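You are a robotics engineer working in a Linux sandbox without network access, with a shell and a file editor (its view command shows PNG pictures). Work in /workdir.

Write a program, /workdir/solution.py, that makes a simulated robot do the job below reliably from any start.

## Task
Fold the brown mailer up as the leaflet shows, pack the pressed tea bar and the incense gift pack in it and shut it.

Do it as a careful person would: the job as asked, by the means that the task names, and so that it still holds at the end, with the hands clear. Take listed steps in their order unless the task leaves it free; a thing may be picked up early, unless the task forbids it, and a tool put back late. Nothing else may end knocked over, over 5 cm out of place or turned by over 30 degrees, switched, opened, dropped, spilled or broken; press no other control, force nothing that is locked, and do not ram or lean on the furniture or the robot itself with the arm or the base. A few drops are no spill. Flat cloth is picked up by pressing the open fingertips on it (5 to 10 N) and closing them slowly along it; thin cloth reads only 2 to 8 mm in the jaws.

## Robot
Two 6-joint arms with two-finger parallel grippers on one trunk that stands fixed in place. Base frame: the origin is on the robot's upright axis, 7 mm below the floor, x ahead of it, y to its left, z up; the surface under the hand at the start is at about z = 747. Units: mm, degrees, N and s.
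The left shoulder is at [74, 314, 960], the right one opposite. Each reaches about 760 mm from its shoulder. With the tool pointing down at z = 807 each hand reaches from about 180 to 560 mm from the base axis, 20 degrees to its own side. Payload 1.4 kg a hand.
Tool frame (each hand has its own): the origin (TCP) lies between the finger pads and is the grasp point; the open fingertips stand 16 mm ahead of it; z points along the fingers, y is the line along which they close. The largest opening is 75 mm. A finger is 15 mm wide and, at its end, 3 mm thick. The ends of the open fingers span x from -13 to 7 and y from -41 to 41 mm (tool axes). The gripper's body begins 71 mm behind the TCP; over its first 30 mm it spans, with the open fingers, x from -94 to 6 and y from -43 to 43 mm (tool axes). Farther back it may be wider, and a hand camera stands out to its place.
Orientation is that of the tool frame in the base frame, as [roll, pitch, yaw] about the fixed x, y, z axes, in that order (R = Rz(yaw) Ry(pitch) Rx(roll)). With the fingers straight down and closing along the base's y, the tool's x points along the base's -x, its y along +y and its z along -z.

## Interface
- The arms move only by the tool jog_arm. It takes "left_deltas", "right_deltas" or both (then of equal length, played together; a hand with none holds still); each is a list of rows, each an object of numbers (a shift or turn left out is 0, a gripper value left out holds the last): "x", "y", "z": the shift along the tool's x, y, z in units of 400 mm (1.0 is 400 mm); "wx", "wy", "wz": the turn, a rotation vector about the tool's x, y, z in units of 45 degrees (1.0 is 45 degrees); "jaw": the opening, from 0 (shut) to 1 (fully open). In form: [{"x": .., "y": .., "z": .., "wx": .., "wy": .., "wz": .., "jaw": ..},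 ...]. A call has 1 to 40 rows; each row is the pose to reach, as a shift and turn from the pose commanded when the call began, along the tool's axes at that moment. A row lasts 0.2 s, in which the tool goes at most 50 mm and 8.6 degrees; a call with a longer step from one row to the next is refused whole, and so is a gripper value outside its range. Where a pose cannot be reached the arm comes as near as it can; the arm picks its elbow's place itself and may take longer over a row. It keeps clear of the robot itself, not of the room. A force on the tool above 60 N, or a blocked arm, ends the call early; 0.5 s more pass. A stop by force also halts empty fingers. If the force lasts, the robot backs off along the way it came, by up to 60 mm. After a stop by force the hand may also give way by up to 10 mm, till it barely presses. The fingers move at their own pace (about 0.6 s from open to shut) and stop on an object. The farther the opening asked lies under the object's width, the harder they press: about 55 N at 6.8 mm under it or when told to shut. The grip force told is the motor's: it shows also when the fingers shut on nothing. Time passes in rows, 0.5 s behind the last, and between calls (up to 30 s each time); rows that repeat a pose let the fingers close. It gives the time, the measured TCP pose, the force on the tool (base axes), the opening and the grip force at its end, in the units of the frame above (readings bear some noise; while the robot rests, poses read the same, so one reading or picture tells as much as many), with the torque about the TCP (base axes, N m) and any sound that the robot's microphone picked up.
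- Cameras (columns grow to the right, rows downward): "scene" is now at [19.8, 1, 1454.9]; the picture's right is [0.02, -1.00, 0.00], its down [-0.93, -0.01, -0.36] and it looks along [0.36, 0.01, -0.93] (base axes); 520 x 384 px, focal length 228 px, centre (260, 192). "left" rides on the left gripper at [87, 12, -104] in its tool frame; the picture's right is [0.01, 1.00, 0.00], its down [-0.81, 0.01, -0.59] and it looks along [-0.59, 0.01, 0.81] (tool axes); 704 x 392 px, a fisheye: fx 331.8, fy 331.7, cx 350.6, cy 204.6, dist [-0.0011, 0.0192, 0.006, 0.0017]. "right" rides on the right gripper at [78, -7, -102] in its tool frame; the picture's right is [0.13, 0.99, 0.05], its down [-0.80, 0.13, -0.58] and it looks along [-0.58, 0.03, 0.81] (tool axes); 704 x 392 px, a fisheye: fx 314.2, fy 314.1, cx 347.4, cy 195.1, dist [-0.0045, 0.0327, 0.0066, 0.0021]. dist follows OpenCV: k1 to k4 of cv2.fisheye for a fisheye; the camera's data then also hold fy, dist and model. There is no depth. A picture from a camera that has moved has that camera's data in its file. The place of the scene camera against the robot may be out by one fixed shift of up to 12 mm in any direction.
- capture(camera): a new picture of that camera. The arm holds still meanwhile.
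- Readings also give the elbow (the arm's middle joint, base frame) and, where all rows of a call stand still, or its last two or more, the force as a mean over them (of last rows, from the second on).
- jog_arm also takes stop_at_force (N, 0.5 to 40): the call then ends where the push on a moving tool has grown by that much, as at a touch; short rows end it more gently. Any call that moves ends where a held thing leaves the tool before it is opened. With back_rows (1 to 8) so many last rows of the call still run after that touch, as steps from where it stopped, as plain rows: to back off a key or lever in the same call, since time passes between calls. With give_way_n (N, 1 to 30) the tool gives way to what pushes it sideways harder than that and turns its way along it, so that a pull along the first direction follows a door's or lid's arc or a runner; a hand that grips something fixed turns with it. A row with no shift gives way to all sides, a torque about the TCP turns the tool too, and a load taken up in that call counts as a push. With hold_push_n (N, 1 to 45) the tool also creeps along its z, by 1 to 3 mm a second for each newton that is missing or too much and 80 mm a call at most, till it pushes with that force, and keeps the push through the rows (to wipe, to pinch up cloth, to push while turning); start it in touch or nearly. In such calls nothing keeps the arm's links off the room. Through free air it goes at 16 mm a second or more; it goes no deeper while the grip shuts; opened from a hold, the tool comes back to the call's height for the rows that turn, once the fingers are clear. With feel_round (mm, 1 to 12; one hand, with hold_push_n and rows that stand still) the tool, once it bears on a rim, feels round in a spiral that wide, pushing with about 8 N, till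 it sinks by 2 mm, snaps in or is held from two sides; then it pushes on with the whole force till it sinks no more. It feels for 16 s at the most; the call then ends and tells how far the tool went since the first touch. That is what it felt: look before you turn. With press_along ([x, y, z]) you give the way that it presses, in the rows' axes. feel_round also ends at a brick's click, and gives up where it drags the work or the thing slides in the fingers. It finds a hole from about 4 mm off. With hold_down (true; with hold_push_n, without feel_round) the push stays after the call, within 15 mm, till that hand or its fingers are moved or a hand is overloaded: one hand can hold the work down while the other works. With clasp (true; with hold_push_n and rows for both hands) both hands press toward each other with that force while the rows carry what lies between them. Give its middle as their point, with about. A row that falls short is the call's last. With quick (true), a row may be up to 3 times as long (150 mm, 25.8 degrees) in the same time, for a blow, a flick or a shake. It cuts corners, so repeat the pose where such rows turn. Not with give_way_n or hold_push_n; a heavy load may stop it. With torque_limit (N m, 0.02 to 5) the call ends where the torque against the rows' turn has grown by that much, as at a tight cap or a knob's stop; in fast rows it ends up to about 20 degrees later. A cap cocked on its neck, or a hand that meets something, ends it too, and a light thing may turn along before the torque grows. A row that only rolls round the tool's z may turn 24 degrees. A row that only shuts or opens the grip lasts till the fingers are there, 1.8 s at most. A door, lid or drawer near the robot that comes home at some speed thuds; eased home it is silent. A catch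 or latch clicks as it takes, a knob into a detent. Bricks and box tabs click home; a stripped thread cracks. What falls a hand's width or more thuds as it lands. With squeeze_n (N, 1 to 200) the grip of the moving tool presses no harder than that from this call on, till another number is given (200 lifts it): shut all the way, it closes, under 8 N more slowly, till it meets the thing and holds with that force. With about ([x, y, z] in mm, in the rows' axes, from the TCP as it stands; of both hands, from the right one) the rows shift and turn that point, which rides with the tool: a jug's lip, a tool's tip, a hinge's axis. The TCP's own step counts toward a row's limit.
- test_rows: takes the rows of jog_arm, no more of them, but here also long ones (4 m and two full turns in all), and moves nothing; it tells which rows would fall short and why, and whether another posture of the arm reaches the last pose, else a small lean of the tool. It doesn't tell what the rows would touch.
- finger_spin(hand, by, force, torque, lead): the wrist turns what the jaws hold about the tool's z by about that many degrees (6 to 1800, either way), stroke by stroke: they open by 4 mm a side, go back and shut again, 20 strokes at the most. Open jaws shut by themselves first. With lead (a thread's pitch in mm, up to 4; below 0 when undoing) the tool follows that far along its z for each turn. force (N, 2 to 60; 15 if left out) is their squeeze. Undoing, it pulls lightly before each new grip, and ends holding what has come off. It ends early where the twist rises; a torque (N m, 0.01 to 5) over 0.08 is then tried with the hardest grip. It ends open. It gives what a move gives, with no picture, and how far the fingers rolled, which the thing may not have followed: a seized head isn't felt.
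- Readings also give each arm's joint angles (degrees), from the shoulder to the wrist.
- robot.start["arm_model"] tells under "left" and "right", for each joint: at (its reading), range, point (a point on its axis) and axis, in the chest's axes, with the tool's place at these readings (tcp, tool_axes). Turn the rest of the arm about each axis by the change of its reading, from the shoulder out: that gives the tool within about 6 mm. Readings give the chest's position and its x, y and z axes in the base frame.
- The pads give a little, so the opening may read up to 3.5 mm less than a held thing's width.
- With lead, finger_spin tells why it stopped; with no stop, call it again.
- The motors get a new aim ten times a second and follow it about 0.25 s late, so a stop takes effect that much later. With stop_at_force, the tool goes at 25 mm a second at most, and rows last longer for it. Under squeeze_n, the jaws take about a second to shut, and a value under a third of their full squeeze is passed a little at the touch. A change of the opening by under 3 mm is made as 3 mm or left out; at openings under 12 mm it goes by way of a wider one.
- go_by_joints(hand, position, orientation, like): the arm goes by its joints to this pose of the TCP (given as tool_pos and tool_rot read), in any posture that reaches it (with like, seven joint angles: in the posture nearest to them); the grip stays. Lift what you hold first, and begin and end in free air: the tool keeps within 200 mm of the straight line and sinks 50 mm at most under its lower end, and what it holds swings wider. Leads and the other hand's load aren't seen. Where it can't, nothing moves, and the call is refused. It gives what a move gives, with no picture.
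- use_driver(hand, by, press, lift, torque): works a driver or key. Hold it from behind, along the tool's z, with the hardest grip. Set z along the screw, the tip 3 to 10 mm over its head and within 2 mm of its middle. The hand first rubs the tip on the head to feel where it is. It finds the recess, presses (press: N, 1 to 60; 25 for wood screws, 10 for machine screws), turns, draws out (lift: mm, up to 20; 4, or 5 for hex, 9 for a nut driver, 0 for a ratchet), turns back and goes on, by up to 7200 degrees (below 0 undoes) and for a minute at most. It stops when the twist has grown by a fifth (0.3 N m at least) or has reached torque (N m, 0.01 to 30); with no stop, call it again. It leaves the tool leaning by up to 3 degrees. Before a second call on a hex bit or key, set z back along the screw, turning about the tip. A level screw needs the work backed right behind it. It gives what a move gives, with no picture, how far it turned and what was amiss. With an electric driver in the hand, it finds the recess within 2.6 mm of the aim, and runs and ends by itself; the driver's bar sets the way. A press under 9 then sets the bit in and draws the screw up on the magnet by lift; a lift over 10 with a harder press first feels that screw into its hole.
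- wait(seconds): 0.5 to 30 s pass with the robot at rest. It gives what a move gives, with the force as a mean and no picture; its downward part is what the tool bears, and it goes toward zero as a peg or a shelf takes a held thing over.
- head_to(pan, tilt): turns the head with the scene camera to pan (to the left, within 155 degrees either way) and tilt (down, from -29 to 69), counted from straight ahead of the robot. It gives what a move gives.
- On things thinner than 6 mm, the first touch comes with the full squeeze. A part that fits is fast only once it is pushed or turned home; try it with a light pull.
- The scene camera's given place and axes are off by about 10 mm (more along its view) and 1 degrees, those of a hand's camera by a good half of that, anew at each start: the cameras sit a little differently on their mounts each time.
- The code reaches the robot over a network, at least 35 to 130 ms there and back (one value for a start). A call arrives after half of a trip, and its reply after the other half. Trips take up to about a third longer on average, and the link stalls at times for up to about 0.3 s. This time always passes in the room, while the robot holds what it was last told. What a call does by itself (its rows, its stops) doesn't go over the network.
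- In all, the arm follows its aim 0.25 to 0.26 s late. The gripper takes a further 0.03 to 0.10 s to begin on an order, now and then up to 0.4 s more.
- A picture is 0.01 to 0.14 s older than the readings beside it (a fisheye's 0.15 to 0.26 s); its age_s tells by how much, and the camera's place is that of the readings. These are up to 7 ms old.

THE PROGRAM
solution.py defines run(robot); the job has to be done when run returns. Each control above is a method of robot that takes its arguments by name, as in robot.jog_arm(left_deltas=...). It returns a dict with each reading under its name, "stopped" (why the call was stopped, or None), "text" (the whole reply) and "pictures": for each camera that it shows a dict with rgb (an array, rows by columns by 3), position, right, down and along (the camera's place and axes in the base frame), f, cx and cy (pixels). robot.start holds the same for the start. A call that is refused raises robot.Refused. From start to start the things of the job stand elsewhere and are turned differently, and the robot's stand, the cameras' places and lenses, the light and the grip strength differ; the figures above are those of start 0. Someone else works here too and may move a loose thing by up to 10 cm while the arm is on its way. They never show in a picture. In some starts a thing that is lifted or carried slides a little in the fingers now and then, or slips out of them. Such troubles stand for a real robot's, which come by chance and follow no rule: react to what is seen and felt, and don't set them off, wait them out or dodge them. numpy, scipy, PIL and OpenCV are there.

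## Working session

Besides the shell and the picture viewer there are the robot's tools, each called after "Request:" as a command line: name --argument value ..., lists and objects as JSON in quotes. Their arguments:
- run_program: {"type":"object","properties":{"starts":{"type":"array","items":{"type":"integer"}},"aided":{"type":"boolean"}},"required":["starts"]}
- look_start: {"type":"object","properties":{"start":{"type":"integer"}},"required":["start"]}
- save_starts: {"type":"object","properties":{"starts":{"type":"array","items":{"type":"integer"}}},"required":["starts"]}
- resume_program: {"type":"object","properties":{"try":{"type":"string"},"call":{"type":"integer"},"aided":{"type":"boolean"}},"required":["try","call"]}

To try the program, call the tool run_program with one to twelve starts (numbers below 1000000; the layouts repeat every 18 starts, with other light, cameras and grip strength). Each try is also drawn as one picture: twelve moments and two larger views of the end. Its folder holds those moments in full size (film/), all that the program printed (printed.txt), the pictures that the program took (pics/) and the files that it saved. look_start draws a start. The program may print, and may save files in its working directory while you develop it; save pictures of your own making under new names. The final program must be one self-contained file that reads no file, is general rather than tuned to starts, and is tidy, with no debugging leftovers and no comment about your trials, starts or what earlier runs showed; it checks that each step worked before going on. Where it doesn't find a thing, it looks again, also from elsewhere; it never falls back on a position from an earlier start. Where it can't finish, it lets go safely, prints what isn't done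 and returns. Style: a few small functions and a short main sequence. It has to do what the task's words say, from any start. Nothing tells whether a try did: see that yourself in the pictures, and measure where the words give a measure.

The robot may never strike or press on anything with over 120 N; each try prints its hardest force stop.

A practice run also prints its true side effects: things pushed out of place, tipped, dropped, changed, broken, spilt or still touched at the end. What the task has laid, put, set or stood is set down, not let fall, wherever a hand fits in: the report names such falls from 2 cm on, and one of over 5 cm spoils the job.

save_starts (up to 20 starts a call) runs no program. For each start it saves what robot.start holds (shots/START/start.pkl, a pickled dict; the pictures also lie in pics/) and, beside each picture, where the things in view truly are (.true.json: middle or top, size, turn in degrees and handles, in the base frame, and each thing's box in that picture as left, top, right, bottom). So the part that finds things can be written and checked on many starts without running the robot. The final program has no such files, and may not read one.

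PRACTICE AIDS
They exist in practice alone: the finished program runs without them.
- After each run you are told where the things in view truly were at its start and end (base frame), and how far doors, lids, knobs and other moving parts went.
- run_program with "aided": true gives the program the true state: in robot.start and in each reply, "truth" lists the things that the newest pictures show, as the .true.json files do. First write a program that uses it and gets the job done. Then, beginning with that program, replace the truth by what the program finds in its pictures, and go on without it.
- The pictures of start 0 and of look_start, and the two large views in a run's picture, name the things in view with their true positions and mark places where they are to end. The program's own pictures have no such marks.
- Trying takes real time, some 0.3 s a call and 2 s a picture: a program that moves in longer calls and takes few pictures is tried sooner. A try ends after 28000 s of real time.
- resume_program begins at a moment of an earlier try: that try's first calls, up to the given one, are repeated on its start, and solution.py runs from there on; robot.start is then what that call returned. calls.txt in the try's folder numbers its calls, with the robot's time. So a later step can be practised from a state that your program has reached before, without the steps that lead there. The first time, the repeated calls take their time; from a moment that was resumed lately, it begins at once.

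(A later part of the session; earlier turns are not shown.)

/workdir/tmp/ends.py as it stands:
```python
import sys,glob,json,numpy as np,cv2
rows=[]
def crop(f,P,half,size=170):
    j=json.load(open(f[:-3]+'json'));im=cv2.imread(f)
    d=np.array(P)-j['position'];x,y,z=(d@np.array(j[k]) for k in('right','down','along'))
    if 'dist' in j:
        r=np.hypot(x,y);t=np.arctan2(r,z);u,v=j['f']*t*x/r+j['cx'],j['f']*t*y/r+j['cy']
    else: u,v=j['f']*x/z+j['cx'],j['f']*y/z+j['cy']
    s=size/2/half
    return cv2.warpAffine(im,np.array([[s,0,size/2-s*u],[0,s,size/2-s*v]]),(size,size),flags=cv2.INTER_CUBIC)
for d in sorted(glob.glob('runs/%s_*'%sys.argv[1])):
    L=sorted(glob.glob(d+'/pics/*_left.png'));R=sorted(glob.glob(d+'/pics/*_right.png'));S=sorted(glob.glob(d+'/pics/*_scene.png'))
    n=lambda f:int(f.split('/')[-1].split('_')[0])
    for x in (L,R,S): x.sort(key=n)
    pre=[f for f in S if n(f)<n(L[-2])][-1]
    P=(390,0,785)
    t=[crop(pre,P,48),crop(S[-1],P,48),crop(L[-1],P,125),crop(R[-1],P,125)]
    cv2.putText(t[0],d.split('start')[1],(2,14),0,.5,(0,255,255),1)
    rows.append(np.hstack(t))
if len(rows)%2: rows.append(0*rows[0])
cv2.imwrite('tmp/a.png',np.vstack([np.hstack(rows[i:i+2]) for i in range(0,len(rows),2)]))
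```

View /workdir/tmp/a.png

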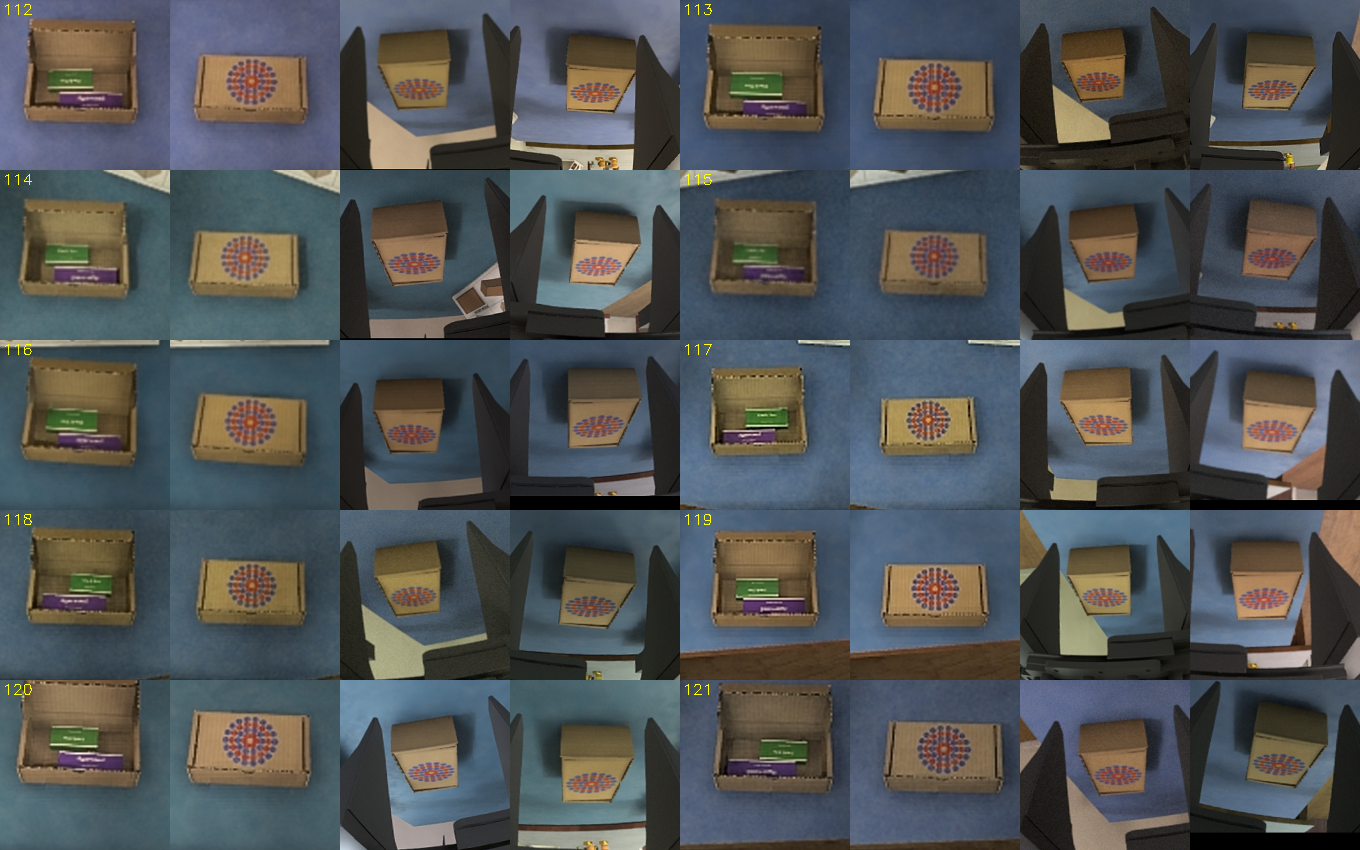

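Request:
run_program --starts '[122,123,124,125,126,127,128,129,141,147]'

```text
start 122: the program ran to its end; ended at 1523 s after 686 calls; force stops 0; side effects: none; picture: runs/091_start122/film.png
truly, at the start (base frame, mm): brown mailer middle [350.0, -173.0, 736.0], turned 170.0 degrees; pressed tea bar middle [458.0, 106.0, 743.0], turned -69.0 degrees; brown mailer inside top [349.0, -177.0, 738.0], turned 170.0 degrees; incense gift pack middle [494.0, -427.0, 743.0], turned -48.0 degrees; brown mailer tuck flap middle [309.0, -413.0, 736.0], turned to -0.0 degrees (shut 90.0, open 0.0); brown mailer right lid wing middle [215.0, -318.0, 736.0], turned to 0.0 degrees (shut 90.0, open 0.0); brown mailer lid middle [322.0, -336.0, 736.0], turned to -0.0 degrees (shut 90.0, open 0.0); brown mailer left lid wing middle [429.0, -355.0, 736.0], turned to 0.0 degrees (shut 90.0, open 0.0); brown mailer back wall middle [336.0, -256.0, 736.0], turned to -0.0 degrees (shut 90.0, open 0.0); brown mailer right back ear middle [219.0, -234.0, 736.0], turned to 0.0 degrees (shut 90.0, open 0.0)
truly, at the end (base frame, mm): brown mailer right wall top middle [395.0, -104.0, 795.0], turned to 91.9 degrees (shut 90.0, open 0.0); brown mailer left wall top middle [400.0, 87.0, 795.0], turned to 94.9 degrees (shut 90.0, open 0.0); brown mailer right outer wall middle [395.0, -107.0, 766.0], turned to 89.5 degrees (shut 90.0, open 0.0); brown mailer right inner wall middle [395.0, -100.0, 766.0], turned to 87.4 degrees (shut 90.0, open 0.0); brown mailer right lid wing middle [396.0, -96.0, 771.0], turned to 89.0 degrees (shut 90.0, open 0.0); brown mailer left outer wall middle [400.0, 90.0, 766.0], turned to 89.6 degrees (shut 90.0, open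 0.0); brown mailer left inner wall middle [400.0, 83.0, 766.0], turned to 85.3 degrees (shut 90.0, open 0.0); brown mailer left lid wing middle [401.0, 79.0, 771.0], turned to 89.5 degrees (shut 90.0, open 0.0)
truly, parts that move: brown mailer tuck flap turns from 90 (shut) to 0 (open) degrees: -0 at the start, -0 to 118.8 on the way, 88.3 at the end; brown mailer right lid wing turns from 90 (shut) to 0 (open) degrees: 0 at the start, 0 to 147.9 on the way, 89 at the end; brown mailer lid turns from 90 (shut) to 0 (open) degrees: -0 at the start, -5.5 to 91.3 on the way, 91.3 at the end; brown mailer left lid wing turns from 90 (shut) to 0 (open) degrees: 0 at the start, -4.7 to 150.5 on the way, 89.5 at the end; brown mailer back wall turns from 90 (shut) to 0 (open) degrees: -0 at the start, -0 to 134.2 on the way, 91.2 at the end; brown mailer right back ear turns from 90 (shut) to 0 (open) degrees: 0 at the start, 0 to 145.2 on the way, 89.5 at the end; brown mailer left back ear turns from 90 (shut) to 0 (open) degrees: 0 at the start, 0 to 144.8 on the way, 89.5 at the end; brown mailer right outer wall turns from 90 (shut) to 0 (open) degrees: -0 at the start, -0 to 92 on the way, 89.5 at the end

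start 123: the program ran to its end; ended at 1448 s after 661 calls; force stops 0; side effects: none; picture: runs/091_start123/film.png
truly, at the start (base frame, mm): brown mailer middle [311.0, -31.0, 749.0], turned -88.0 degrees; pressed tea bar middle [225.0, 351.0, 756.0], turned -180.0 degrees; brown mailer inside top [315.0, -31.0, 750.0], turned -88.0 degrees; incense gift pack middle [577.0, -173.0, 756.0], turned 33.0 degrees; brown mailer left inner wall middle [303.0, 162.0, 749.0], turned to 0.0 degrees (shut 90.0, open 0.0); brown mailer left wall top middle [304.0, 130.0, 749.0], turned to 0.0 degrees (shut 90.0, open 0.0); brown mailer left outer wall middle [306.0, 97.0, 749.0], turned to -0.0 degrees (shut 90.0, open 0.0); brown mailer left front ear middle [224.0, 84.0, 749.0], turned to -0.0 degrees (shut 90.0, open 0.0); brown mailer left back ear middle [388.0, 91.0, 749.0], turned to 0.0 degrees (shut 90.0, open 0.0); brown mailer right inner wall middle [318.0, -224.0, 749.0], turned to 0.0 degrees (shut 90.0, open 0.0); brown mailer left lid wing middle [472.0, 84.0, 749.0], turned to 0.0 degrees (shut 90.0, open 0.0); brown mailer front wall middle [228.0, -34.0, 749.0], turned to 0.0 degrees (shut 90.0, open 0.0); brown mailer right wall top middle [317.0, -192.0, 749.0], turned to 0.0 degrees (shut 90.0, open 0.0); brown mailer back wall middle [394.0, -28.0, 749.0], turned to -0.0 degrees (shut 90.0, open 0.0); brown mailer right outer wall middle [316.0, -159.0, 749.0], turned to -0.0 degrees (shut 90.0, open 0.0); brown mailer right front ear middle [233.0, -153.0, 749.0], turned to -0.0 degrees (shut 90.0, open 0.0)
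truly, at the end (base frame, mm): brown mailer right wall top middle [401.0, -98.0, 808.0], turned to 91.4 degrees (shut 90.0, open 0.0); brown mailer left wall top middle [406.0, 92.0, 808.0], turned to 92.4 degrees (shut 90.0, open 0.0); brown mailer right outer wall middle [401.0, -101.0, 779.0], turned to 89.5 degrees (shut 90.0, open 0.0); brown mailer left outer wall middle [406.0, 95.0, 779.0], turned to 89.5 degrees (shut 90.0, open 0.0); brown mailer right inner wall middle [401.0, -94.0, 779.0], turned to 87.9 degrees (shut 90.0, open 0.0); brown mailer right lid wing middle [402.0, -90.0, 784.0], turned to 89.0 degrees (shut 90.0, open 0.0); brown mailer left inner wall middle [406.0, 88.0, 779.0], turned to 86.9 degrees (shut 90.0, open 0.0); brown mailer left lid wing middle [407.0, 84.0, 784.0], turned to 89.2 degrees (shut 90.0, open 0.0)
truly, parts that move: brown mailer left inner wall turns from 90 (shut) to 0 (open) degrees: 0 at the start, 0 to 109.7 on the way, 86.9 at the end; brown mailer left wall top turns from 90 (shut) to 0 (open) degrees: 0 at the start, 0 to 99.3 on the way, 92.4 at the end; brown mailer left outer wall turns from 90 (shut) to 0 (open) degrees: -0 at the start, -0 to 90.6 on the way, 89.5 at the end; brown mailer left front ear turns from 90 (shut) to 0 (open) degrees: -0 at the start, -7.8 to 157.6 on the way, 89.5 at the end; brown mailer left back ear turns from 90 (shut) to 0 (open) degrees: 0 at the start, 0 to 139.6 on the way, 89.5 at the end; brown mailer right inner wall turns from 90 (shut) to 0 (open) degrees: 0 at the start, 0 to 107.6 on the way, 87.9 at the end; brown mailer left lid wing turns from 90 (shut) to 0 (open) degrees: 0 at the start, -5.5 to 150.1 on the way, 89.2 at the end; brown mailer front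 wall turns from 90 (shut) to 0 (open) degrees: 0 at the start, 0 to 140.1 on the way, 89.2 at the end

start 124: the program ran to its end; ended at 1494 s after 679 calls; force stops 0; side effects: none; picture: runs/091_start124/film.png
truly, at the start (base frame, mm): brown mailer middle [481.0, -144.0, 743.0], turned -88.0 degrees; pressed tea bar middle [489.0, -467.0, 750.0], turned 70.0 degrees; brown mailer inside top [485.0, -144.0, 745.0], turned -88.0 degrees; incense gift pack middle [410.0, 185.0, 750.0], turned 140.0 degrees; brown mailer left front ear middle [395.0, -28.0, 743.0], turned to -0.0 degrees (shut 90.0, open 0.0); brown mailer front wall middle [397.0, -147.0, 743.0], turned to 0.0 degrees (shut 90.0, open 0.0); brown mailer left wall top middle [476.0, 16.0, 743.0], turned to 0.0 degrees (shut 90.0, open 0.0); brown mailer left outer wall middle [477.0, -16.0, 743.0], turned to -0.0 degrees (shut 90.0, open 0.0); brown mailer left inner wall middle [475.0, 49.0, 743.0], turned to 0.0 degrees (shut 90.0, open 0.0); brown mailer left back ear middle [559.0, -24.0, 743.0], turned to 0.0 degrees (shut 90.0, open 0.0); brown mailer right front ear middle [402.0, -265.0, 743.0], turned to -0.0 degrees (shut 90.0, open 0.0); brown mailer back wall middle [564.0, -142.0, 743.0], turned to -0.0 degrees (shut 90.0, open 0.0); brown mailer right inner wall middle [486.0, -337.0, 743.0], turned to 0.0 degrees (shut 90.0, open 0.0); brown mailer right outer wall middle [484.0, -272.0, 743.0], turned to -0.0 degrees (shut 90.0, open 0.0); brown mailer right wall top middle [485.0, -305.0, 743.0], turned to 0.0 degrees (shut 90.0, open 0.0); brown mailer left lid wing middle [644.0, -31.0, 743.0], turned to 0.0 degrees (shut 90.0, open 0.0)
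truly, at the end (base frame, mm): brown mailer right wall top middle [395.0, -97.0, 802.0], turned to 92.3 degrees (shut 90.0, open 0.0); brown mailer left wall top middle [401.0, 93.0, 802.0], turned to 93.3 degrees (shut 90.0, open 0.0); brown mailer right outer wall middle [394.0, -100.0, 773.0], turned to 89.5 degrees (shut 90.0, open 0.0); brown mailer right inner wall middle [395.0, -93.0, 773.0], turned to 87.0 degrees (shut 90.0, open 0.0); brown mailer right lid wing middle [396.0, -89.0, 778.0], turned to 89.0 degrees (shut 90.0, open 0.0); brown mailer left outer wall middle [402.0, 97.0, 773.0], turned to 89.6 degrees (shut 90.0, open 0.0); brown mailer left inner wall middle [401.0, 90.0, 773.0], turned to 86.4 degrees (shut 90.0, open 0.0); brown mailer left lid wing middle [402.0, 86.0, 778.0], turned to 88.5 degrees (shut 90.0, open 0.0)
truly, parts that move: brown mailer left front ear turns from 90 (shut) to 0 (open) degrees: -0 at the start, -6.7 to 157.7 on the way, 89.5 at the end; brown mailer front wall turns from 90 (shut) to 0 (open) degrees: 0 at the start, 0 to 139.6 on the way, 89.2 at the end; brown mailer left wall top turns from 90 (shut) to 0 (open) degrees: 0 at the start, 0 to 98.7 on the way, 93.3 at the end; brown mailer left outer wall turns from 90 (shut) to 0 (open) degrees: -0 at the start, -0 to 90.6 on the way, 89.6 at the end; brown mailer left inner wall turns from 90 (shut) to 0 (open) degrees: 0 at the start, 0 to 111.2 on the way, 86.4 at the end; brown mailer left back ear turns from 90 (shut) to 0 (open) degrees: 0 at the start, 0 to 147.6 on the way, 89.5 at the end; brown mailer right front ear turns from 90 (shut) to 0 (open) degrees: -0 at the start, -6.7 to 147.6 on the way, 89.5 at the end; brown mailer back wall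 turns from 90 (shut) to 0 (open) degrees: -0 at the start, -0 to 132.9 on the way, 91.2 at the end

start 125: the program ran to its end; ended at 1508 s after 669 calls; force stops 0; side effects: none; picture: runs/091_start125/film.png
truly, at the start (base frame, mm): brown mailer middle [395.0, 37.0, 735.0], turned -88.0 degrees; pressed tea bar middle [402.0, 321.0, 743.0], turned -76.0 degrees; brown mailer inside top [399.0, 37.0, 736.0], turned -88.0 degrees; incense gift pack middle [464.0, -356.0, 742.0], turned -45.0 degrees; brown mailer right front ear middle [317.0, -84.0, 735.0], turned to -0.0 degrees (shut 90.0, open 0.0); brown mailer right outer wall middle [400.0, -91.0, 735.0], turned to -0.0 degrees (shut 90.0, open 0.0); brown mailer right wall top middle [401.0, -124.0, 735.0], turned to 0.0 degrees (shut 90.0, open 0.0); brown mailer right inner wall middle [402.0, -156.0, 735.0], turned to 0.0 degrees (shut 90.0, open 0.0); brown mailer front wall middle [312.0, 34.0, 735.0], turned to 0.0 degrees (shut 90.0, open 0.0); brown mailer left front ear middle [309.0, 153.0, 735.0], turned to -0.0 degrees (shut 90.0, open 0.0); brown mailer right back ear middle [482.0, -78.0, 735.0], turned to 0.0 degrees (shut 90.0, open 0.0); brown mailer left outer wall middle [391.0, 165.0, 735.0], turned to -0.0 degrees (shut 90.0, open 0.0); brown mailer left wall top middle [390.0, 198.0, 735.0], turned to 0.0 degrees (shut 90.0, open 0.0); brown mailer left inner wall middle [388.0, 230.0, 735.0], turned to 0.0 degrees (shut 90.0, open 0.0); brown mailer back wall middle [479.0, 40.0, 735.0], turned to -0.0 degrees (shut 90.0, open 0.0); brown mailer left back ear middle [473.0, 159.0, 735.0], turned to 0.0 degrees (shut 90.0, open 0.0)
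truly, at the end (base frame, mm): brown mailer right wall top middle [414.0, -103.0, 794.0], turned to 90.9 degrees (shut 90.0, open 0.0); brown mailer right outer wall middle [414.0, -107.0, 765.0], turned to 89.5 degrees (shut 90.0, open 0.0); brown mailer left wall top middle [419.0, 87.0, 794.0], turned to 90.7 degrees (shut 90.0, open 0.0); brown mailer right inner wall middle [414.0, -99.0, 765.0], turned to 88.4 degrees (shut 90.0, open 0.0); brown mailer right lid wing middle [415.0, -96.0, 770.0], turned to 89.0 degrees (shut 90.0, open 0.0); brown mailer left outer wall middle [419.0, 90.0, 765.0], turned to 89.5 degrees (shut 90.0, open 0.0); brown mailer left inner wall middle [419.0, 83.0, 765.0], turned to 88.6 degrees (shut 90.0, open 0.0)
truly, parts that move: brown mailer right front ear turns from 90 (shut) to 0 (open) degrees: -0 at the start, -6.7 to 144 on the way, 89.5 at the end; brown mailer right outer wall turns from 90 (shut) to 0 (open) degrees: -0 at the start, -0 to 91.5 on the way, 89.5 at the end; brown mailer right wall top turns from 90 (shut) to 0 (open) degrees: 0 at the start, -0.1 to 94 on the way, 90.9 at the end; brown mailer right inner wall turns from 90 (shut) to 0 (open) degrees: 0 at the start, 0 to 111 on the way, 88.4 at the end; brown mailer front wall turns from 90 (shut) to 0 (open) degrees: 0 at the start, 0 to 139.7 on the way, 89.3 at the end; brown mailer left front ear turns from 90 (shut) to 0 (open) degrees: -0 at the start, -6.7 to 160.3 on the way, 89.7 at the end; brown mailer right back ear turns from 90 (shut) to 0 (open) degrees: 0 at the start, -0.4 to 144.1 on the way, 89.5 at the end; brown mailer left outer wall turns from 90 (shut) to 0 (open) degrees: -0 at the start, -0 to 90.6 on the way, 89.5 at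 the end

start 126: the program ran to its end; ended at 1424 s after 652 calls; force stops 0; side effects: none; picture: runs/091_start126/film.png
truly, at the start (base frame, mm): brown mailer middle [326.0, 63.0, 749.0], turned -89.0 degrees; pressed tea bar middle [373.0, 350.0, 755.0], turned -83.0 degrees; brown mailer inside top [330.0, 63.0, 750.0], turned -89.0 degrees; incense gift pack middle [337.0, -251.0, 755.0], turned 53.0 degrees; brown mailer right front ear middle [247.0, -58.0, 749.0], turned to -0.0 degrees (shut 90.0, open 0.0); brown mailer right outer wall middle [329.0, -65.0, 749.0], turned to -0.0 degrees (shut 90.0, open 0.0); brown mailer right wall top middle [330.0, -98.0, 749.0], turned to 0.0 degrees (shut 90.0, open 0.0); brown mailer right inner wall middle [331.0, -130.0, 749.0], turned to 0.0 degrees (shut 90.0, open 0.0); brown mailer front wall middle [243.0, 61.0, 749.0], turned to 0.0 degrees (shut 90.0, open 0.0); brown mailer right back ear middle [411.0, -54.0, 749.0], turned to 0.0 degrees (shut 90.0, open 0.0); brown mailer back wall middle [410.0, 65.0, 749.0], turned to -0.0 degrees (shut 90.0, open 0.0); brown mailer right lid wing middle [495.0, -42.0, 749.0], turned to 0.0 degrees (shut 90.0, open 0.0); brown mailer left front ear middle [242.0, 180.0, 749.0], turned to -0.0 degrees (shut 90.0, open 0.0); brown mailer left outer wall middle [323.0, 191.0, 749.0], turned to -0.0 degrees (shut 90.0, open 0.0); brown mailer lid middle [492.0, 67.0, 749.0], turned to -0.0 degrees (shut 90.0, open 0.0); brown mailer left back ear middle [406.0, 183.0, 749.0], turned to 0.0 degrees (shut 90.0, open 0.0)
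truly, at the end (base frame, mm): brown mailer right wall top middle [383.0, -110.0, 808.0], turned to 92.2 degrees (shut 90.0, open 0.0); brown mailer right outer wall middle [383.0, -113.0, 778.0], turned to 89.5 degrees (shut 90.0, open 0.0); brown mailer right inner wall middle [383.0, -106.0, 778.0], turned to 87.1 degrees (shut 90.0, open 0.0); brown mailer right lid wing middle [384.0, -102.0, 784.0], turned to 89.0 degrees (shut 90.0, open 0.0); brown mailer left wall top middle [386.0, 81.0, 808.0], turned to 91.1 degrees (shut 90.0, open 0.0); brown mailer left outer wall middle [386.0, 84.0, 778.0], turned to 89.5 degrees (shut 90.0, open 0.0); brown mailer left inner wall middle [386.0, 77.0, 779.0], turned to 88.2 degrees (shut 90.0, open 0.0); brown mailer front wall middle [330.0, -13.0, 778.0], turned to 89.3 degrees (shut 90.0, open 0.0); brown mailer lid middle [385.0, -14.0, 805.0], turned to 91.3 degrees (shut 90.0, open 0.0)
truly, parts that move: brown mailer right front ear turns from 90 (shut) to 0 (open) degrees: -0 at the start, -5.8 to 151.1 on the way, 89.5 at the end; brown mailer right outer wall turns from 90 (shut) to 0 (open) degrees: -0 at the start, -0 to 92.9 on the way, 89.5 at the end; brown mailer right wall top turns from 90 (shut) to 0 (open) degrees: 0 at the start, 0 to 93.9 on the way, 92.2 at the end; brown mailer right inner wall turns from 90 (shut) to 0 (open) degrees: 0 at the start, 0 to 109.5 on the way, 87.1 at the end; brown mailer front wall turns from 90 (shut) to 0 (open) degrees: 0 at the start, 0 to 138.8 on the way, 89.3 at the end; brown mailer right back ear turns from 90 (shut) to 0 (open) degrees: 0 at the start, 0 to 143.7 on the way, 89.5 at the end; brown mailer back wall turns from 90 (shut) to 0 (open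) degrees: -0 at the start, -0 to 129.2 on the way, 91.1 at the end; brown mailer right lid wing turns from 90 (shut) to 0 (open) degrees: 0 at the start, 0 to 149.3 on the way, 89 at the end

start 127: the program ran to its end; ended at 1342 s after 619 calls; force stops 0; side effects: none; picture: runs/091_start127/film.png
truly, at the start (base frame, mm): brown mailer middle [406.0, -38.0, 742.0], turned 14.0 degrees; pressed tea bar middle [395.0, -266.0, 749.0], turned 169.0 degrees; brown mailer inside top [405.0, -34.0, 744.0], turned 14.0 degrees; incense gift pack middle [306.0, 420.0, 750.0], turned -38.0 degrees; brown mailer left front ear middle [311.0, -147.0, 742.0], turned to -0.0 degrees (shut 90.0, open 0.0); brown mailer left outer wall middle [282.0, -70.0, 742.0], turned to -0.0 degrees (shut 90.0, open 0.0); brown mailer left lid wing middle [259.0, 96.0, 742.0], turned to 0.0 degrees (shut 90.0, open 0.0); brown mailer lid middle [364.0, 122.0, 742.0], turned to -0.0 degrees (shut 90.0, open 0.0); brown mailer tuck flap middle [345.0, 198.0, 742.0], turned to -0.0 degrees (shut 90.0, open 0.0); brown mailer left wall top middle [250.0, -78.0, 742.0], turned to 0.0 degrees (shut 90.0, open 0.0); brown mailer left inner wall middle [219.0, -86.0, 742.0], turned to 0.0 degrees (shut 90.0, open 0.0); brown mailer front wall middle [426.0, -119.0, 742.0], turned to 0.0 degrees (shut 90.0, open 0.0); brown mailer back wall middle [385.0, 43.0, 742.0], turned to -0.0 degrees (shut 90.0, open 0.0); brown mailer left back ear middle [270.0, 12.0, 742.0], turned to 0.0 degrees (shut 90.0, open 0.0); brown mailer right lid wing middle [469.0, 150.0, 742.0], turned to 0.0 degrees (shut 90.0, open 0.0); brown mailer right back ear middle [500.0, 71.0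, 742.0], turned to 0.0 degrees (shut 90.0, open 0.0)
truly, at the end (base frame, mm): brown mailer right wall top middle [383.0, -99.0, 801.0], turned to 90.8 degrees (shut 90.0, open 0.0); brown mailer left wall top middle [389.0, 92.0, 801.0], turned to 92.9 degrees (shut 90.0, open 0.0); brown mailer right outer wall middle [383.0, -102.0, 772.0], turned to 89.5 degrees (shut 90.0, open 0.0); brown mailer right inner wall middle [383.0, -95.0, 772.0], turned to 88.5 degrees (shut 90.0, open 0.0); brown mailer right lid wing middle [384.0, -90.0, 777.0], turned to 90.0 degrees (shut 90.0, open 0.0); brown mailer left outer wall middle [389.0, 95.0, 772.0], turned to 89.6 degrees (shut 90.0, open 0.0); brown mailer left inner wall middle [389.0, 88.0, 772.0], turned to 86.4 degrees (shut 90.0, open 0.0); brown mailer left lid wing middle [390.0, 83.0, 777.0], turned to 90.1 degrees (shut 90.0, open 0.0)
truly, parts that move: brown mailer left front ear turns from 90 (shut) to 0 (open) degrees: -0 at the start, -4 to 159.4 on the way, 89.6 at the end; brown mailer left outer wall turns from 90 (shut) to 0 (open) degrees: -0 at the start, -0 to 90.6 on the way, 89.6 at the end; brown mailer left lid wing turns from 90 (shut) to 0 (open) degrees: 0 at the start, -9.4 to 152 on the way, 90.1 at the end; brown mailer lid turns from 90 (shut) to 0 (open) degrees: -0 at the start, -9.2 to 91.3 on the way, 91.3 at the end; brown mailer tuck flap turns from 90 (shut) to 0 (open) degrees: -0 at the start, -0 to 116.8 on the way, 88.3 at the end; brown mailer left wall top turns from 90 (shut) to 0 (open) degrees: 0 at the start, 0 to 99.1 on the way, 92.9 at the end; brown mailer left inner wall turns from 90 (shut) to 0 (open) degrees: 0 at the start, 0 to 110.5 on the way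, 86.4 at the end; brown mailer front wall turns from 90 (shut) to 0 (open) degrees: 0 at the start, 0 to 137.6 on the way, 89.2 at the end

start 128: the program ran to its end; ended at 1426 s after 659 calls; force stops 0; side effects: none; picture: runs/091_start128/film.png
truly, at the start (base frame, mm): brown mailer middle [444.0, -54.0, 750.0], turned -170.0 degrees; pressed tea bar middle [344.0, 205.0, 757.0], turned -137.0 degrees; brown mailer inside top [444.0, -58.0, 751.0], turned -170.0 degrees; incense gift pack middle [316.0, -364.0, 757.0], turned -124.0 degrees; brown mailer right lid wing middle [364.0, -235.0, 750.0], turned to 0.0 degrees (shut 90.0, open 0.0); brown mailer right back ear middle [340.0, -154.0, 750.0], turned to 0.0 degrees (shut 90.0, open 0.0); brown mailer right outer wall middle [317.0, -75.0, 750.0], turned to -0.0 degrees (shut 90.0, open 0.0); brown mailer right wall top middle [285.0, -80.0, 750.0], turned to 0.0 degrees (shut 90.0, open 0.0); brown mailer lid middle [471.0, -217.0, 750.0], turned to -0.0 degrees (shut 90.0, open 0.0); brown mailer back wall middle [458.0, -136.0, 750.0], turned to -0.0 degrees (shut 90.0, open 0.0); brown mailer right inner wall middle [253.0, -86.0, 750.0], turned to 0.0 degrees (shut 90.0, open 0.0); brown mailer tuck flap middle [484.0, -294.0, 750.0], turned to -0.0 degrees (shut 90.0, open 0.0); brown mailer right front ear middle [313.0, 8.0, 750.0], turned to -0.0 degrees (shut 90.0, open 0.0); brown mailer left lid wing middle [578.0, -199.0, 750.0], turned to 0.0 degrees (shut 90.0, open 0.0); brown mailer front wall middle [430.0, 29.0, 750.0], turned to 0.0 degrees (shut 90.0, open 0.0); brown mailer left back ear middle [574.0, -115.0, 750.0], turned to 0.0 degrees (shut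 90.0, open 0.0)
truly, at the end (base frame, mm): brown mailer right wall top middle [400.0, -99.0, 809.0], turned to 90.9 degrees (shut 90.0, open 0.0); brown mailer left wall top middle [404.0, 91.0, 809.0], turned to 94.9 degrees (shut 90.0, open 0.0); brown mailer right outer wall middle [400.0, -103.0, 780.0], turned to 89.5 degrees (shut 90.0, open 0.0); brown mailer left outer wall middle [404.0, 94.0, 780.0], turned to 89.6 degrees (shut 90.0, open 0.0); brown mailer right inner wall middle [400.0, -95.0, 780.0], turned to 88.4 degrees (shut 90.0, open 0.0); brown mailer right lid wing middle [401.0, -91.0, 785.0], turned to 89.0 degrees (shut 90.0, open 0.0); brown mailer left inner wall middle [404.0, 88.0, 779.0], turned to 85.4 degrees (shut 90.0, open 0.0); brown mailer left lid wing middle [405.0, 84.0, 785.0], turned to 87.9 degrees (shut 90.0, open 0.0)
truly, parts that move: brown mailer right lid wing turns from 90 (shut) to 0 (open) degrees: 0 at the start, 0 to 147.5 on the way, 89 at the end; brown mailer right back ear turns from 90 (shut) to 0 (open) degrees: 0 at the start, 0 to 140.1 on the way, 89.5 at the end; brown mailer right outer wall turns from 90 (shut) to 0 (open) degrees: -0 at the start, -0 to 92.8 on the way, 89.5 at the end; brown mailer right wall top turns from 90 (shut) to 0 (open) degrees: 0 at the start, 0 to 99.4 on the way, 90.9 at the end; brown mailer lid turns from 90 (shut) to 0 (open) degrees: -0 at the start, -7.4 to 91.3 on the way, 91.3 at the end; brown mailer back wall turns from 90 (shut) to 0 (open) degrees: -0 at the start, -0 to 129.2 on the way, 91.2 at the end; brown mailer right inner wall turns from 90 (shut) to 0 (open) degrees: 0 at the start, 0 to 111.9 on the way, 88.4 at the end; brown mailer tuck flap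 turns from 90 (shut) to 0 (open) degrees: -0 at the start, -0 to 115.9 on the way, 88.3 at the end
Backing off: the pressed tea bar is not in the hand

start 129: the program ran to its end; ended at 1692 s after 775 calls; force stops 0; side effects: none; picture: runs/091_start129/film.png
truly, at the start (base frame, mm): brown mailer middle [305.0, -127.0, 742.0], turned -110.0 degrees; pressed tea bar middle [335.0, -452.0, 749.0], turned -140.0 degrees; brown mailer inside top [309.0, -129.0, 744.0], turned -110.0 degrees; incense gift pack middle [317.0, 190.0, 750.0], turned 128.0 degrees; brown mailer left front ear middle [267.0, 12.0, 742.0], turned to -0.0 degrees (shut 90.0, open 0.0); brown mailer left outer wall middle [348.0, -7.0, 742.0], turned to -0.0 degrees (shut 90.0, open 0.0); brown mailer left wall top middle [359.0, 24.0, 742.0], turned to 0.0 degrees (shut 90.0, open 0.0); brown mailer left inner wall middle [370.0, 55.0, 742.0], turned to 0.0 degrees (shut 90.0, open 0.0); brown mailer front wall middle [227.0, -99.0, 742.0], turned to 0.0 degrees (shut 90.0, open 0.0); brown mailer left back ear middle [422.0, -43.0, 742.0], turned to 0.0 degrees (shut 90.0, open 0.0); brown mailer back wall middle [384.0, -155.0, 742.0], turned to -0.0 degrees (shut 90.0, open 0.0); brown mailer right front ear middle [188.0, -211.0, 742.0], turned to -0.0 degrees (shut 90.0, open 0.0); brown mailer left lid wing middle [498.0, -81.0, 742.0], turned to 0.0 degrees (shut 90.0, open 0.0); brown mailer right outer wall middle [262.0, -248.0, 742.0], turned to -0.0 degrees (shut 90.0, open 0.0); brown mailer lid middle [461.0, -183.0, 742.0], turned to -0.0 degrees (shut 90.0, open 0.0); brown mailer right back ear middle [343.0, -267.0, 742.0], turned to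 0.0 degrees (shut 90.0, open 0.0)
truly, at the end (base frame, mm): brown mailer right wall top middle [396.0, -95.0, 801.0], turned to 90.9 degrees (shut 90.0, open 0.0); brown mailer left wall top middle [408.0, 95.0, 801.0], turned to 93.4 degrees (shut 90.0, open 0.0); brown mailer right outer wall middle [396.0, -99.0, 772.0], turned to 89.5 degrees (shut 90.0, open 0.0); brown mailer right inner wall middle [396.0, -92.0, 772.0], turned to 88.4 degrees (shut 90.0, open 0.0); brown mailer left outer wall middle [409.0, 98.0, 772.0], turned to 89.6 degrees (shut 90.0, open 0.0); brown mailer right lid wing middle [397.0, -88.0, 777.0], turned to 89.0 degrees (shut 90.0, open 0.0); brown mailer left inner wall middle [408.0, 91.0, 772.0], turned to 85.9 degrees (shut 90.0, open 0.0); brown mailer left lid wing middle [409.0, 87.0, 777.0], turned to 89.2 degrees (shut 90.0, open 0.0)
truly, parts that move: brown mailer left front ear turns from 90 (shut) to 0 (open) degrees: -0 at the start, -7.4 to 159.1 on the way, 89.6 at the end; brown mailer left outer wall turns from 90 (shut) to 0 (open) degrees: -0 at the start, -0 to 90.6 on the way, 89.6 at the end; brown mailer left wall top turns from 90 (shut) to 0 (open) degrees: 0 at the start, 0 to 99.3 on the way, 93.4 at the end; brown mailer left inner wall turns from 90 (shut) to 0 (open) degrees: 0 at the start, 0 to 110.1 on the way, 85.9 at the end; brown mailer front wall turns from 90 (shut) to 0 (open) degrees: 0 at the start, 0 to 140 on the way, 89.2 at the end; brown mailer left back ear turns from 90 (shut) to 0 (open) degrees: 0 at the start, 0 to 140.2 on the way, 89.5 at the end; brown mailer back wall turns from 90 (shut) to 0 (open) degrees: -0 at the start, -0.1 to 133.7 on the way, 91.2 at the end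; brown mailer right front ear turns from 90 (shut) to 0 (open) degrees: -0 at the start, -7.4 to 146.9 on the way, 89.5 at the end
Backing off: the incense gift pack is not in the hand

start 141: the program ran to its end; ended at 1716 s after 825 calls; force stops 0; side effects: none; picture: runs/091_start141/film.png
truly, at the start (base frame, mm): brown mailer middle [311.0, -31.0, 749.0], turned -88.0 degrees; pressed tea bar middle [225.0, 351.0, 756.0], turned -180.0 degrees; brown mailer inside top [315.0, -31.0, 750.0], turned -88.0 degrees; incense gift pack middle [577.0, -173.0, 756.0], turned 33.0 degrees; brown mailer left wall top middle [304.0, 130.0, 749.0], turned to 0.0 degrees (shut 90.0, open 0.0); brown mailer left inner wall middle [303.0, 162.0, 749.0], turned to 0.0 degrees (shut 90.0, open 0.0); brown mailer left outer wall middle [306.0, 97.0, 749.0], turned to -0.0 degrees (shut 90.0, open 0.0); brown mailer left back ear middle [388.0, 91.0, 749.0], turned to 0.0 degrees (shut 90.0, open 0.0); brown mailer left front ear middle [224.0, 84.0, 749.0], turned to -0.0 degrees (shut 90.0, open 0.0); brown mailer left lid wing middle [472.0, 84.0, 749.0], turned to 0.0 degrees (shut 90.0, open 0.0); brown mailer back wall middle [394.0, -28.0, 749.0], turned to -0.0 degrees (shut 90.0, open 0.0); brown mailer front wall middle [228.0, -34.0, 749.0], turned to 0.0 degrees (shut 90.0, open 0.0); brown mailer lid middle [476.0, -24.0, 749.0], turned to -0.0 degrees (shut 90.0, open 0.0); brown mailer right inner wall middle [318.0, -224.0, 749.0], turned to 0.0 degrees (shut 90.0, open 0.0); brown mailer right wall top middle [317.0, -192.0, 749.0], turned to 0.0 degrees (shut 90.0, open 0.0); brown mailer tuck flap middle [554.0, -21.0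, 749.0], turned to -0.0 degrees (shut 90.0, open 0.0)
truly, at the end (base frame, mm): brown mailer right wall top middle [396.0, -100.0, 808.0], turned to 90.4 degrees (shut 90.0, open 0.0); brown mailer left wall top middle [406.0, 90.0, 808.0], turned to 90.6 degrees (shut 90.0, open 0.0); brown mailer right outer wall middle [396.0, -104.0, 779.0], turned to 89.5 degrees (shut 90.0, open 0.0); brown mailer right inner wall middle [396.0, -96.0, 779.0], turned to 88.9 degrees (shut 90.0, open 0.0); brown mailer right lid wing middle [398.0, -92.0, 784.0], turned to 89.0 degrees (shut 90.0, open 0.0); brown mailer left outer wall middle [406.0, 93.0, 779.0], turned to 89.5 degrees (shut 90.0, open 0.0); brown mailer left inner wall middle [406.0, 86.0, 779.0], turned to 88.7 degrees (shut 90.0, open 0.0)
truly, parts that move: brown mailer left wall top turns from 90 (shut) to 0 (open) degrees: 0 at the start, 0 to 99.2 on the way, 90.6 at the end; brown mailer left inner wall turns from 90 (shut) to 0 (open) degrees: 0 at the start, 0 to 107.9 on the way, 88.7 at the end; brown mailer left outer wall turns from 90 (shut) to 0 (open) degrees: -0 at the start, -0 to 90.6 on the way, 89.5 at the end; brown mailer left back ear turns from 90 (shut) to 0 (open) degrees: 0 at the start, -0.1 to 140.9 on the way, 89.5 at the end; brown mailer left front ear turns from 90 (shut) to 0 (open) degrees: -0 at the start, -4.1 to 160.1 on the way, 89.5 at the end; brown mailer left lid wing turns from 90 (shut) to 0 (open) degrees: 0 at the start, -9.4 to 150.4 on the way, 89.3 at the end; brown mailer back wall turns from 90 (shut) to 0 (open) degrees: -0 at the start, -0 to 134.2 on the way, 91 at the end; brown mailer front wall turns from 90 (shut) to 0 (open) degrees: 0 at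 the start, 0 to 137.1 on the way, 89.3 at the end
Backing off: the pressed tea bar is not in the hand
Backing off: a hand fell short
Backing off: a hand fell short
Backing off: a hand fell short
Backing off: the incense gift pack is not in the hand

start 147: the program ran to its end; ended at 1540 s after 702 calls; force stops 0; side effects: none; picture: runs/091_start147/film.png
truly, at the start (base frame, mm): brown mailer middle [305.0, -127.0, 742.0], turned -110.0 degrees; pressed tea bar middle [335.0, -452.0, 749.0], turned -140.0 degrees; brown mailer inside top [309.0, -129.0, 744.0], turned -110.0 degrees; incense gift pack middle [317.0, 190.0, 750.0], turned 128.0 degrees; brown mailer left front ear middle [267.0, 12.0, 742.0], turned to -0.0 degrees (shut 90.0, open 0.0); brown mailer left outer wall middle [348.0, -7.0, 742.0], turned to -0.0 degrees (shut 90.0, open 0.0); brown mailer left wall top middle [359.0, 24.0, 742.0], turned to 0.0 degrees (shut 90.0, open 0.0); brown mailer front wall middle [227.0, -99.0, 742.0], turned to 0.0 degrees (shut 90.0, open 0.0); brown mailer left inner wall middle [370.0, 55.0, 742.0], turned to 0.0 degrees (shut 90.0, open 0.0); brown mailer left back ear middle [422.0, -43.0, 742.0], turned to 0.0 degrees (shut 90.0, open 0.0); brown mailer back wall middle [384.0, -155.0, 742.0], turned to -0.0 degrees (shut 90.0, open 0.0); brown mailer right inner wall middle [240.0, -309.0, 742.0], turned to 0.0 degrees (shut 90.0, open 0.0); brown mailer right back ear middle [343.0, -267.0, 742.0], turned to 0.0 degrees (shut 90.0, open 0.0); brown mailer right wall top middle [251.0, -279.0, 742.0], turned to 0.0 degrees (shut 90.0, open 0.0); brown mailer right outer wall middle [262.0, -248.0, 742.0], turned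 to -0.0 degrees (shut 90.0, open 0.0); brown mailer right lid wing middle [425.0, -285.0, 742.0], turned to 0.0 degrees (shut 90.0, open 0.0)
truly, at the end (base frame, mm): brown mailer left wall top middle [401.0, 100.0, 801.0], turned to 93.4 degrees (shut 90.0, open 0.0); brown mailer right wall top middle [389.0, -90.0, 801.0], turned to 90.8 degrees (shut 90.0, open 0.0); brown mailer left outer wall middle [401.0, 104.0, 772.0], turned to 89.6 degrees (shut 90.0, open 0.0); brown mailer right outer wall middle [389.0, -93.0, 772.0], turned to 89.5 degrees (shut 90.0, open 0.0); brown mailer left inner wall middle [400.0, 97.0, 772.0], turned to 86.4 degrees (shut 90.0, open 0.0); brown mailer left lid wing middle [401.0, 93.0, 777.0], turned to 88.4 degrees (shut 90.0, open 0.0); brown mailer right inner wall middle [389.0, -86.0, 772.0], turned to 88.5 degrees (shut 90.0, open 0.0); brown mailer right lid wing middle [390.0, -81.0, 777.0], turned to 91.9 degrees (shut 90.0, open 0.0); brown mailer front wall middle [341.0, 9.0, 771.0], turned to 89.2 degrees (shut 90.0, open 0.0)
truly, parts that move: brown mailer left front ear turns from 90 (shut) to 0 (open) degrees: -0 at the start, -6.1 to 159.9 on the way, 89.6 at the end; brown mailer left outer wall turns from 90 (shut) to 0 (open) degrees: -0 at the start, -0 to 91 on the way, 89.6 at the end; brown mailer left wall top turns from 90 (shut) to 0 (open) degrees: 0 at the start, 0 to 98.9 on the way, 93.4 at the end; brown mailer front wall turns from 90 (shut) to 0 (open) degrees: 0 at the start, 0 to 139 on the way, 89.2 at the end; brown mailer left inner wall turns from 90 (shut) to 0 (open) degrees: 0 at the start, 0 to 103.3 on the way, 86.4 at the end; brown mailer left back ear turns from 90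 (shut) to 0 (open) degrees: 0 at the start, -0.8 to 142.9 on the way, 89.5 at the end; brown mailer back wall turns from 90 (shut) to 0 (open) degrees: -0 at the start, -0 to 134.8 on the way, 91.2 at the end; brown mailer right inner wall turns from 90 (shut) to 0 (open) degrees: 0 at the start, 0 to 109.7 on the way, 88.5 at the end
```

```bash
cd /workdir; python3 tmp/ends.py 091; for d in runs/091_*; do echo $d $(cat $d/printed.txt); done
```

```text
runs/091_start122
runs/091_start123
runs/091_start124
runs/091_start125
runs/091_start126
runs/091_start127
runs/091_start128 Backing off: the pressed tea bar is not in the hand
runs/091_start129 Backing off: the incense gift pack is not in the hand
runs/091_start141 Backing off: the pressed tea bar is not in the hand Backing off: a hand fell short Backing off: a hand fell short Backing off: a hand fell short Backing off: the incense gift pack is not in the hand
runs/091_start147
```

View /workdir/tmp/a.png

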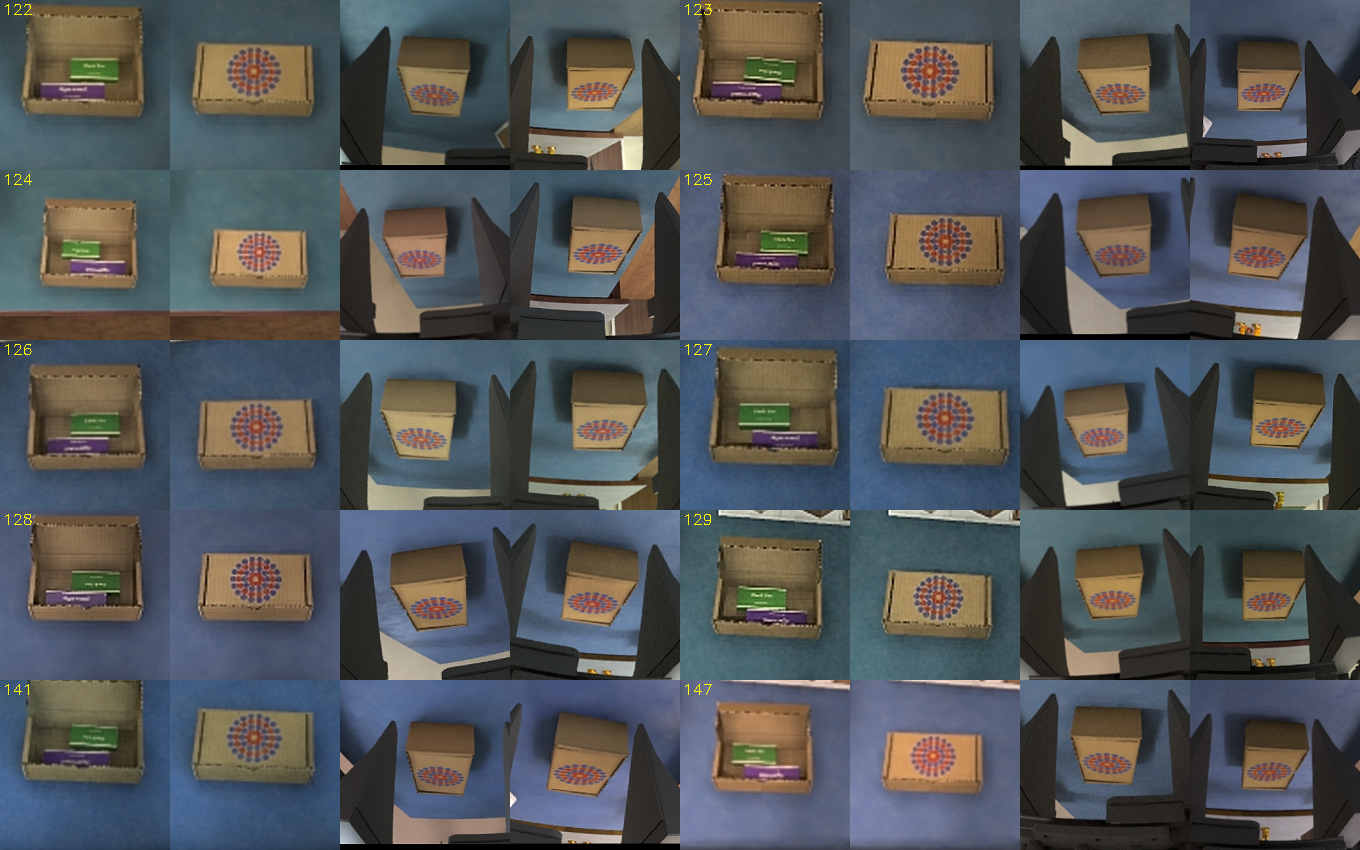

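```bash
cd /workdir; cat src/7_goods.py; head -5 runs/091_start141/calls.txt | cut -c1-200
```

```text
# ---------------------------------------------------------------- handling the cartons

GENTLY = 12.0  # the squeeze on a carton


def see_good(cell, name):
    """Find a carton with the head, or else with the hands' cameras from several places."""
    cell.park()
    good = find_good(cell.view(), name, cell.box.origin[2])
    for x, y, camera in ((300, 400, -X), (360, 400, -Y), (400, 200, -X), (340, 250, Y)):
        if good:
            break
        cell.swing({arm: Pose(vec(x, y * arm.side, CLEAR - 40), axes(-Z, camera * (1, arm.side, 1)))
                    for arm in cell.arms}, rest=1)
        seen = [find_good(cell.view(arm), name, cell.box.origin[2]) for arm in (None, *cell.arms)]
        good = max(filter(None, seen), key=lambda each: each.length * each.width, default=None)
    if not good:
        raise Trouble(f'the {name} is not in sight')
    return good


def taking(good, lean):
    """The open hand astride a carton, with its camera toward the carton's way."""
    tool = rot(lean * np.cross(Z, good.way)) @ axes(-Z, good.way)
    return Pose(good.middle + (7 + abs(lean) / 15) * Z, tool)


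def viewing(good, lean):
    """The hand drawn back from a carton, so that its camera sees all of it."""
    pose = taking(good, lean)
    return pose.but(pose.R @ vec(35, 0, -80))


def best_grasp(cell, good, arms):
    """The arm, the carton's way round and the hand's lean for taking it."""
    def worth(arm, good, lean):
        space = min(room(cell, arm, taking(good, lean)), room(cell, arm, viewing(good, lean)) + 7, 8)
        return space - abs(lean) / 8 + arm.side * good.middle[1] / 100 - good.way[0] / 2
    return max(itertools.product(arms, (good, replace(good, way=-good.way)), (0, 15, -15, 30, -30)),
               key=lambda option: worth(*option))


def see_again(cell, arm, name, before):
    good = find_good(cell.view(arm), name, before.middle[2])
    say('   closer', good)  #DEV
    if not good:
        raise Trouble(f'the {name} is not where it was')
    return replace(good, way=good.way * np.sign(good.way @ before.way))


def draw_near(cell, arm, good):
    """Rake a carton that lies crosswise out of reach toward the robot."""
    across = np.cross(Z, good.way)
    inward = across * np.sign(across @ (arm.shoulder - good.middle))
    pose = taking(replace(good, way=inward), 38).but(gap=40)
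    cell.swing({arm: pose.but(70 * Z)})
    stroke = (-56, 35), (-56, 0), (50, 0), (42, 60)
    cell.move({arm: [pose.but(by * inward + up * Z) for by, up in stroke]}, speed=10)


def pick(cell, name):
    """Take a carton by its sides and lift it a little. Gives the arm and the lean of its hand."""
    arm, good, lean = best_grasp(cell, see_good(cell, name), cell.arms)
    if arm.margin(taking(good, lean)) < 0 and norm((good.middle - arm.shoulder)[:2]) > 400:
        draw_near(cell, arm, good)
        arm, good, lean = best_grasp(cell, see_good(cell, name), cell.arms)
    for _ in range(4):
        say('pick', name, arm.name, good, lean, room(cell, arm, taking(good, lean)))  #DEV
        cell.swing({arm: viewing(good, lean)}, rest=2)
        before, good = good, see_again(cell, arm, name, good)
        if norm(good.middle - before.middle) < 12 and good.way @ before.way > cosd(12):
            break
        arm, good, lean = best_grasp(cell, good, [arm])
    else:
        raise Trouble(f'the {name} cannot be made out')
    cell.move({arm: [taking(good, lean).but(30 * Z), taking(good, lean)]}, speed=10)
    cell.grip(arm, 0, GENTLY)
    still_held(arm, name)
    held = see_again(cell, arm, name, good)
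    if abs((held.middle - good.middle) @ good.way) > 14 + max(good.length - held.length, 0) / 2:
        raise Trouble(f'the {name} is not held by its middle')
    cell.move({arm: arm.aim.but(22 * Z)}, speed=10)
    return arm, lean


def still_held(arm, name):
    say('   gap', arm.read.gap)  #DEV
    if not 13 < arm.read.gap < 60:
        raise Trouble(f'the {name} is not in the hand')


def set_down(cell, arm, name, path):
    """Lower a carton along a path, open the fingers a little and go back the same way."""
    still_held(arm, name)
    cell.move({arm: [pose.but(gap=0) for pose in path]}, speed=10)
    still_held(arm, name)
    gap = arm.read.gap + 8
    cell.move({arm: arm.aim.but(Z, gap=gap)}, speed=30, rest=4)
    cell.move({arm: [pose.but(gap=gap) for pose in path[-2::-1]]}, speed=12, squeeze_n=200)


def put_aside(cell, name, arm, lean, busy):
    """Lay a carton where it is out of the way and easy to take again."""
    table, other = cell.table, find_good(cell.view(), TEA if name == INCENSE else INCENSE, cell.box.origin[2])
    needs = [(table.to_edge, 80), (table.to_leaflet, 130), (busy, 135), (2 * GROUND[..., 0], 2 * 336)]
    if other:
        needs.append((norm(GROUND - other.middle[:2]), 150))
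    place = vec(*table.place_near((390, 410 * arm.side), *needs), cell.box.origin[2])
    poses = [taking(Good(place, rot(turn * Z) @ -X, 0, 0), lean) for turn in (0, 45, -45, 90, -90)]
    pose = max(poses, key=lambda each: min(room(cell, arm, each, each.but(50 * Z)), 6))
    say('aside', pose.p, pose.R[:, 0])  #DEV
    cell.swing({arm: pose.but(25 * Z, gap=0)})
    set_down(cell, arm, name, [pose.but(25 * Z), pose.but(-Z)])


def lay_in(cell, name, arm):
    """Lay a carton along the tray: the tea against the back wall, the incense in front of it."""
    box, width = cell.box, arm.read.gap
    forward, path = ((12, ((-8, 98), (0, 50), (34 - width / 2, 12))) if name == TEA else
                     (-2, ((-24, 90), (-24, 60), (-3.5 - width / 2, 9))))

    def at(v, z, aside=-15):
        return box.hand(vec(-arm.side * aside, v, z), rot(forward * X) @ axes(-Z, -arm.side * X))
    cell.swing({arm: at(path[0][0], 35, 210)})
    for aside in (200, 110, -15):
        still_held(arm, name)
        cell.move({arm: at(*path[0], aside)}, speed=20)
        cell.check()
    set_down(cell, arm, name, [at(*point) for point in path])
    if name == TEA:
        shift = ((16 - width, 80), (22 - width, 11), (51 - width, 11), (16 - width, 85))
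        cell.move({arm: [at(*point) for point in shift]}, speed=8)
    cell.move({arm: arm.aim.but(box.axes @ vec(-200 * arm.side, -20, 20))})
1 1.1 s wait
2 2.4 s head_to
3 3.2 s jog_arm
4 5.9 s jog_arm
5 6.0 s capture
```

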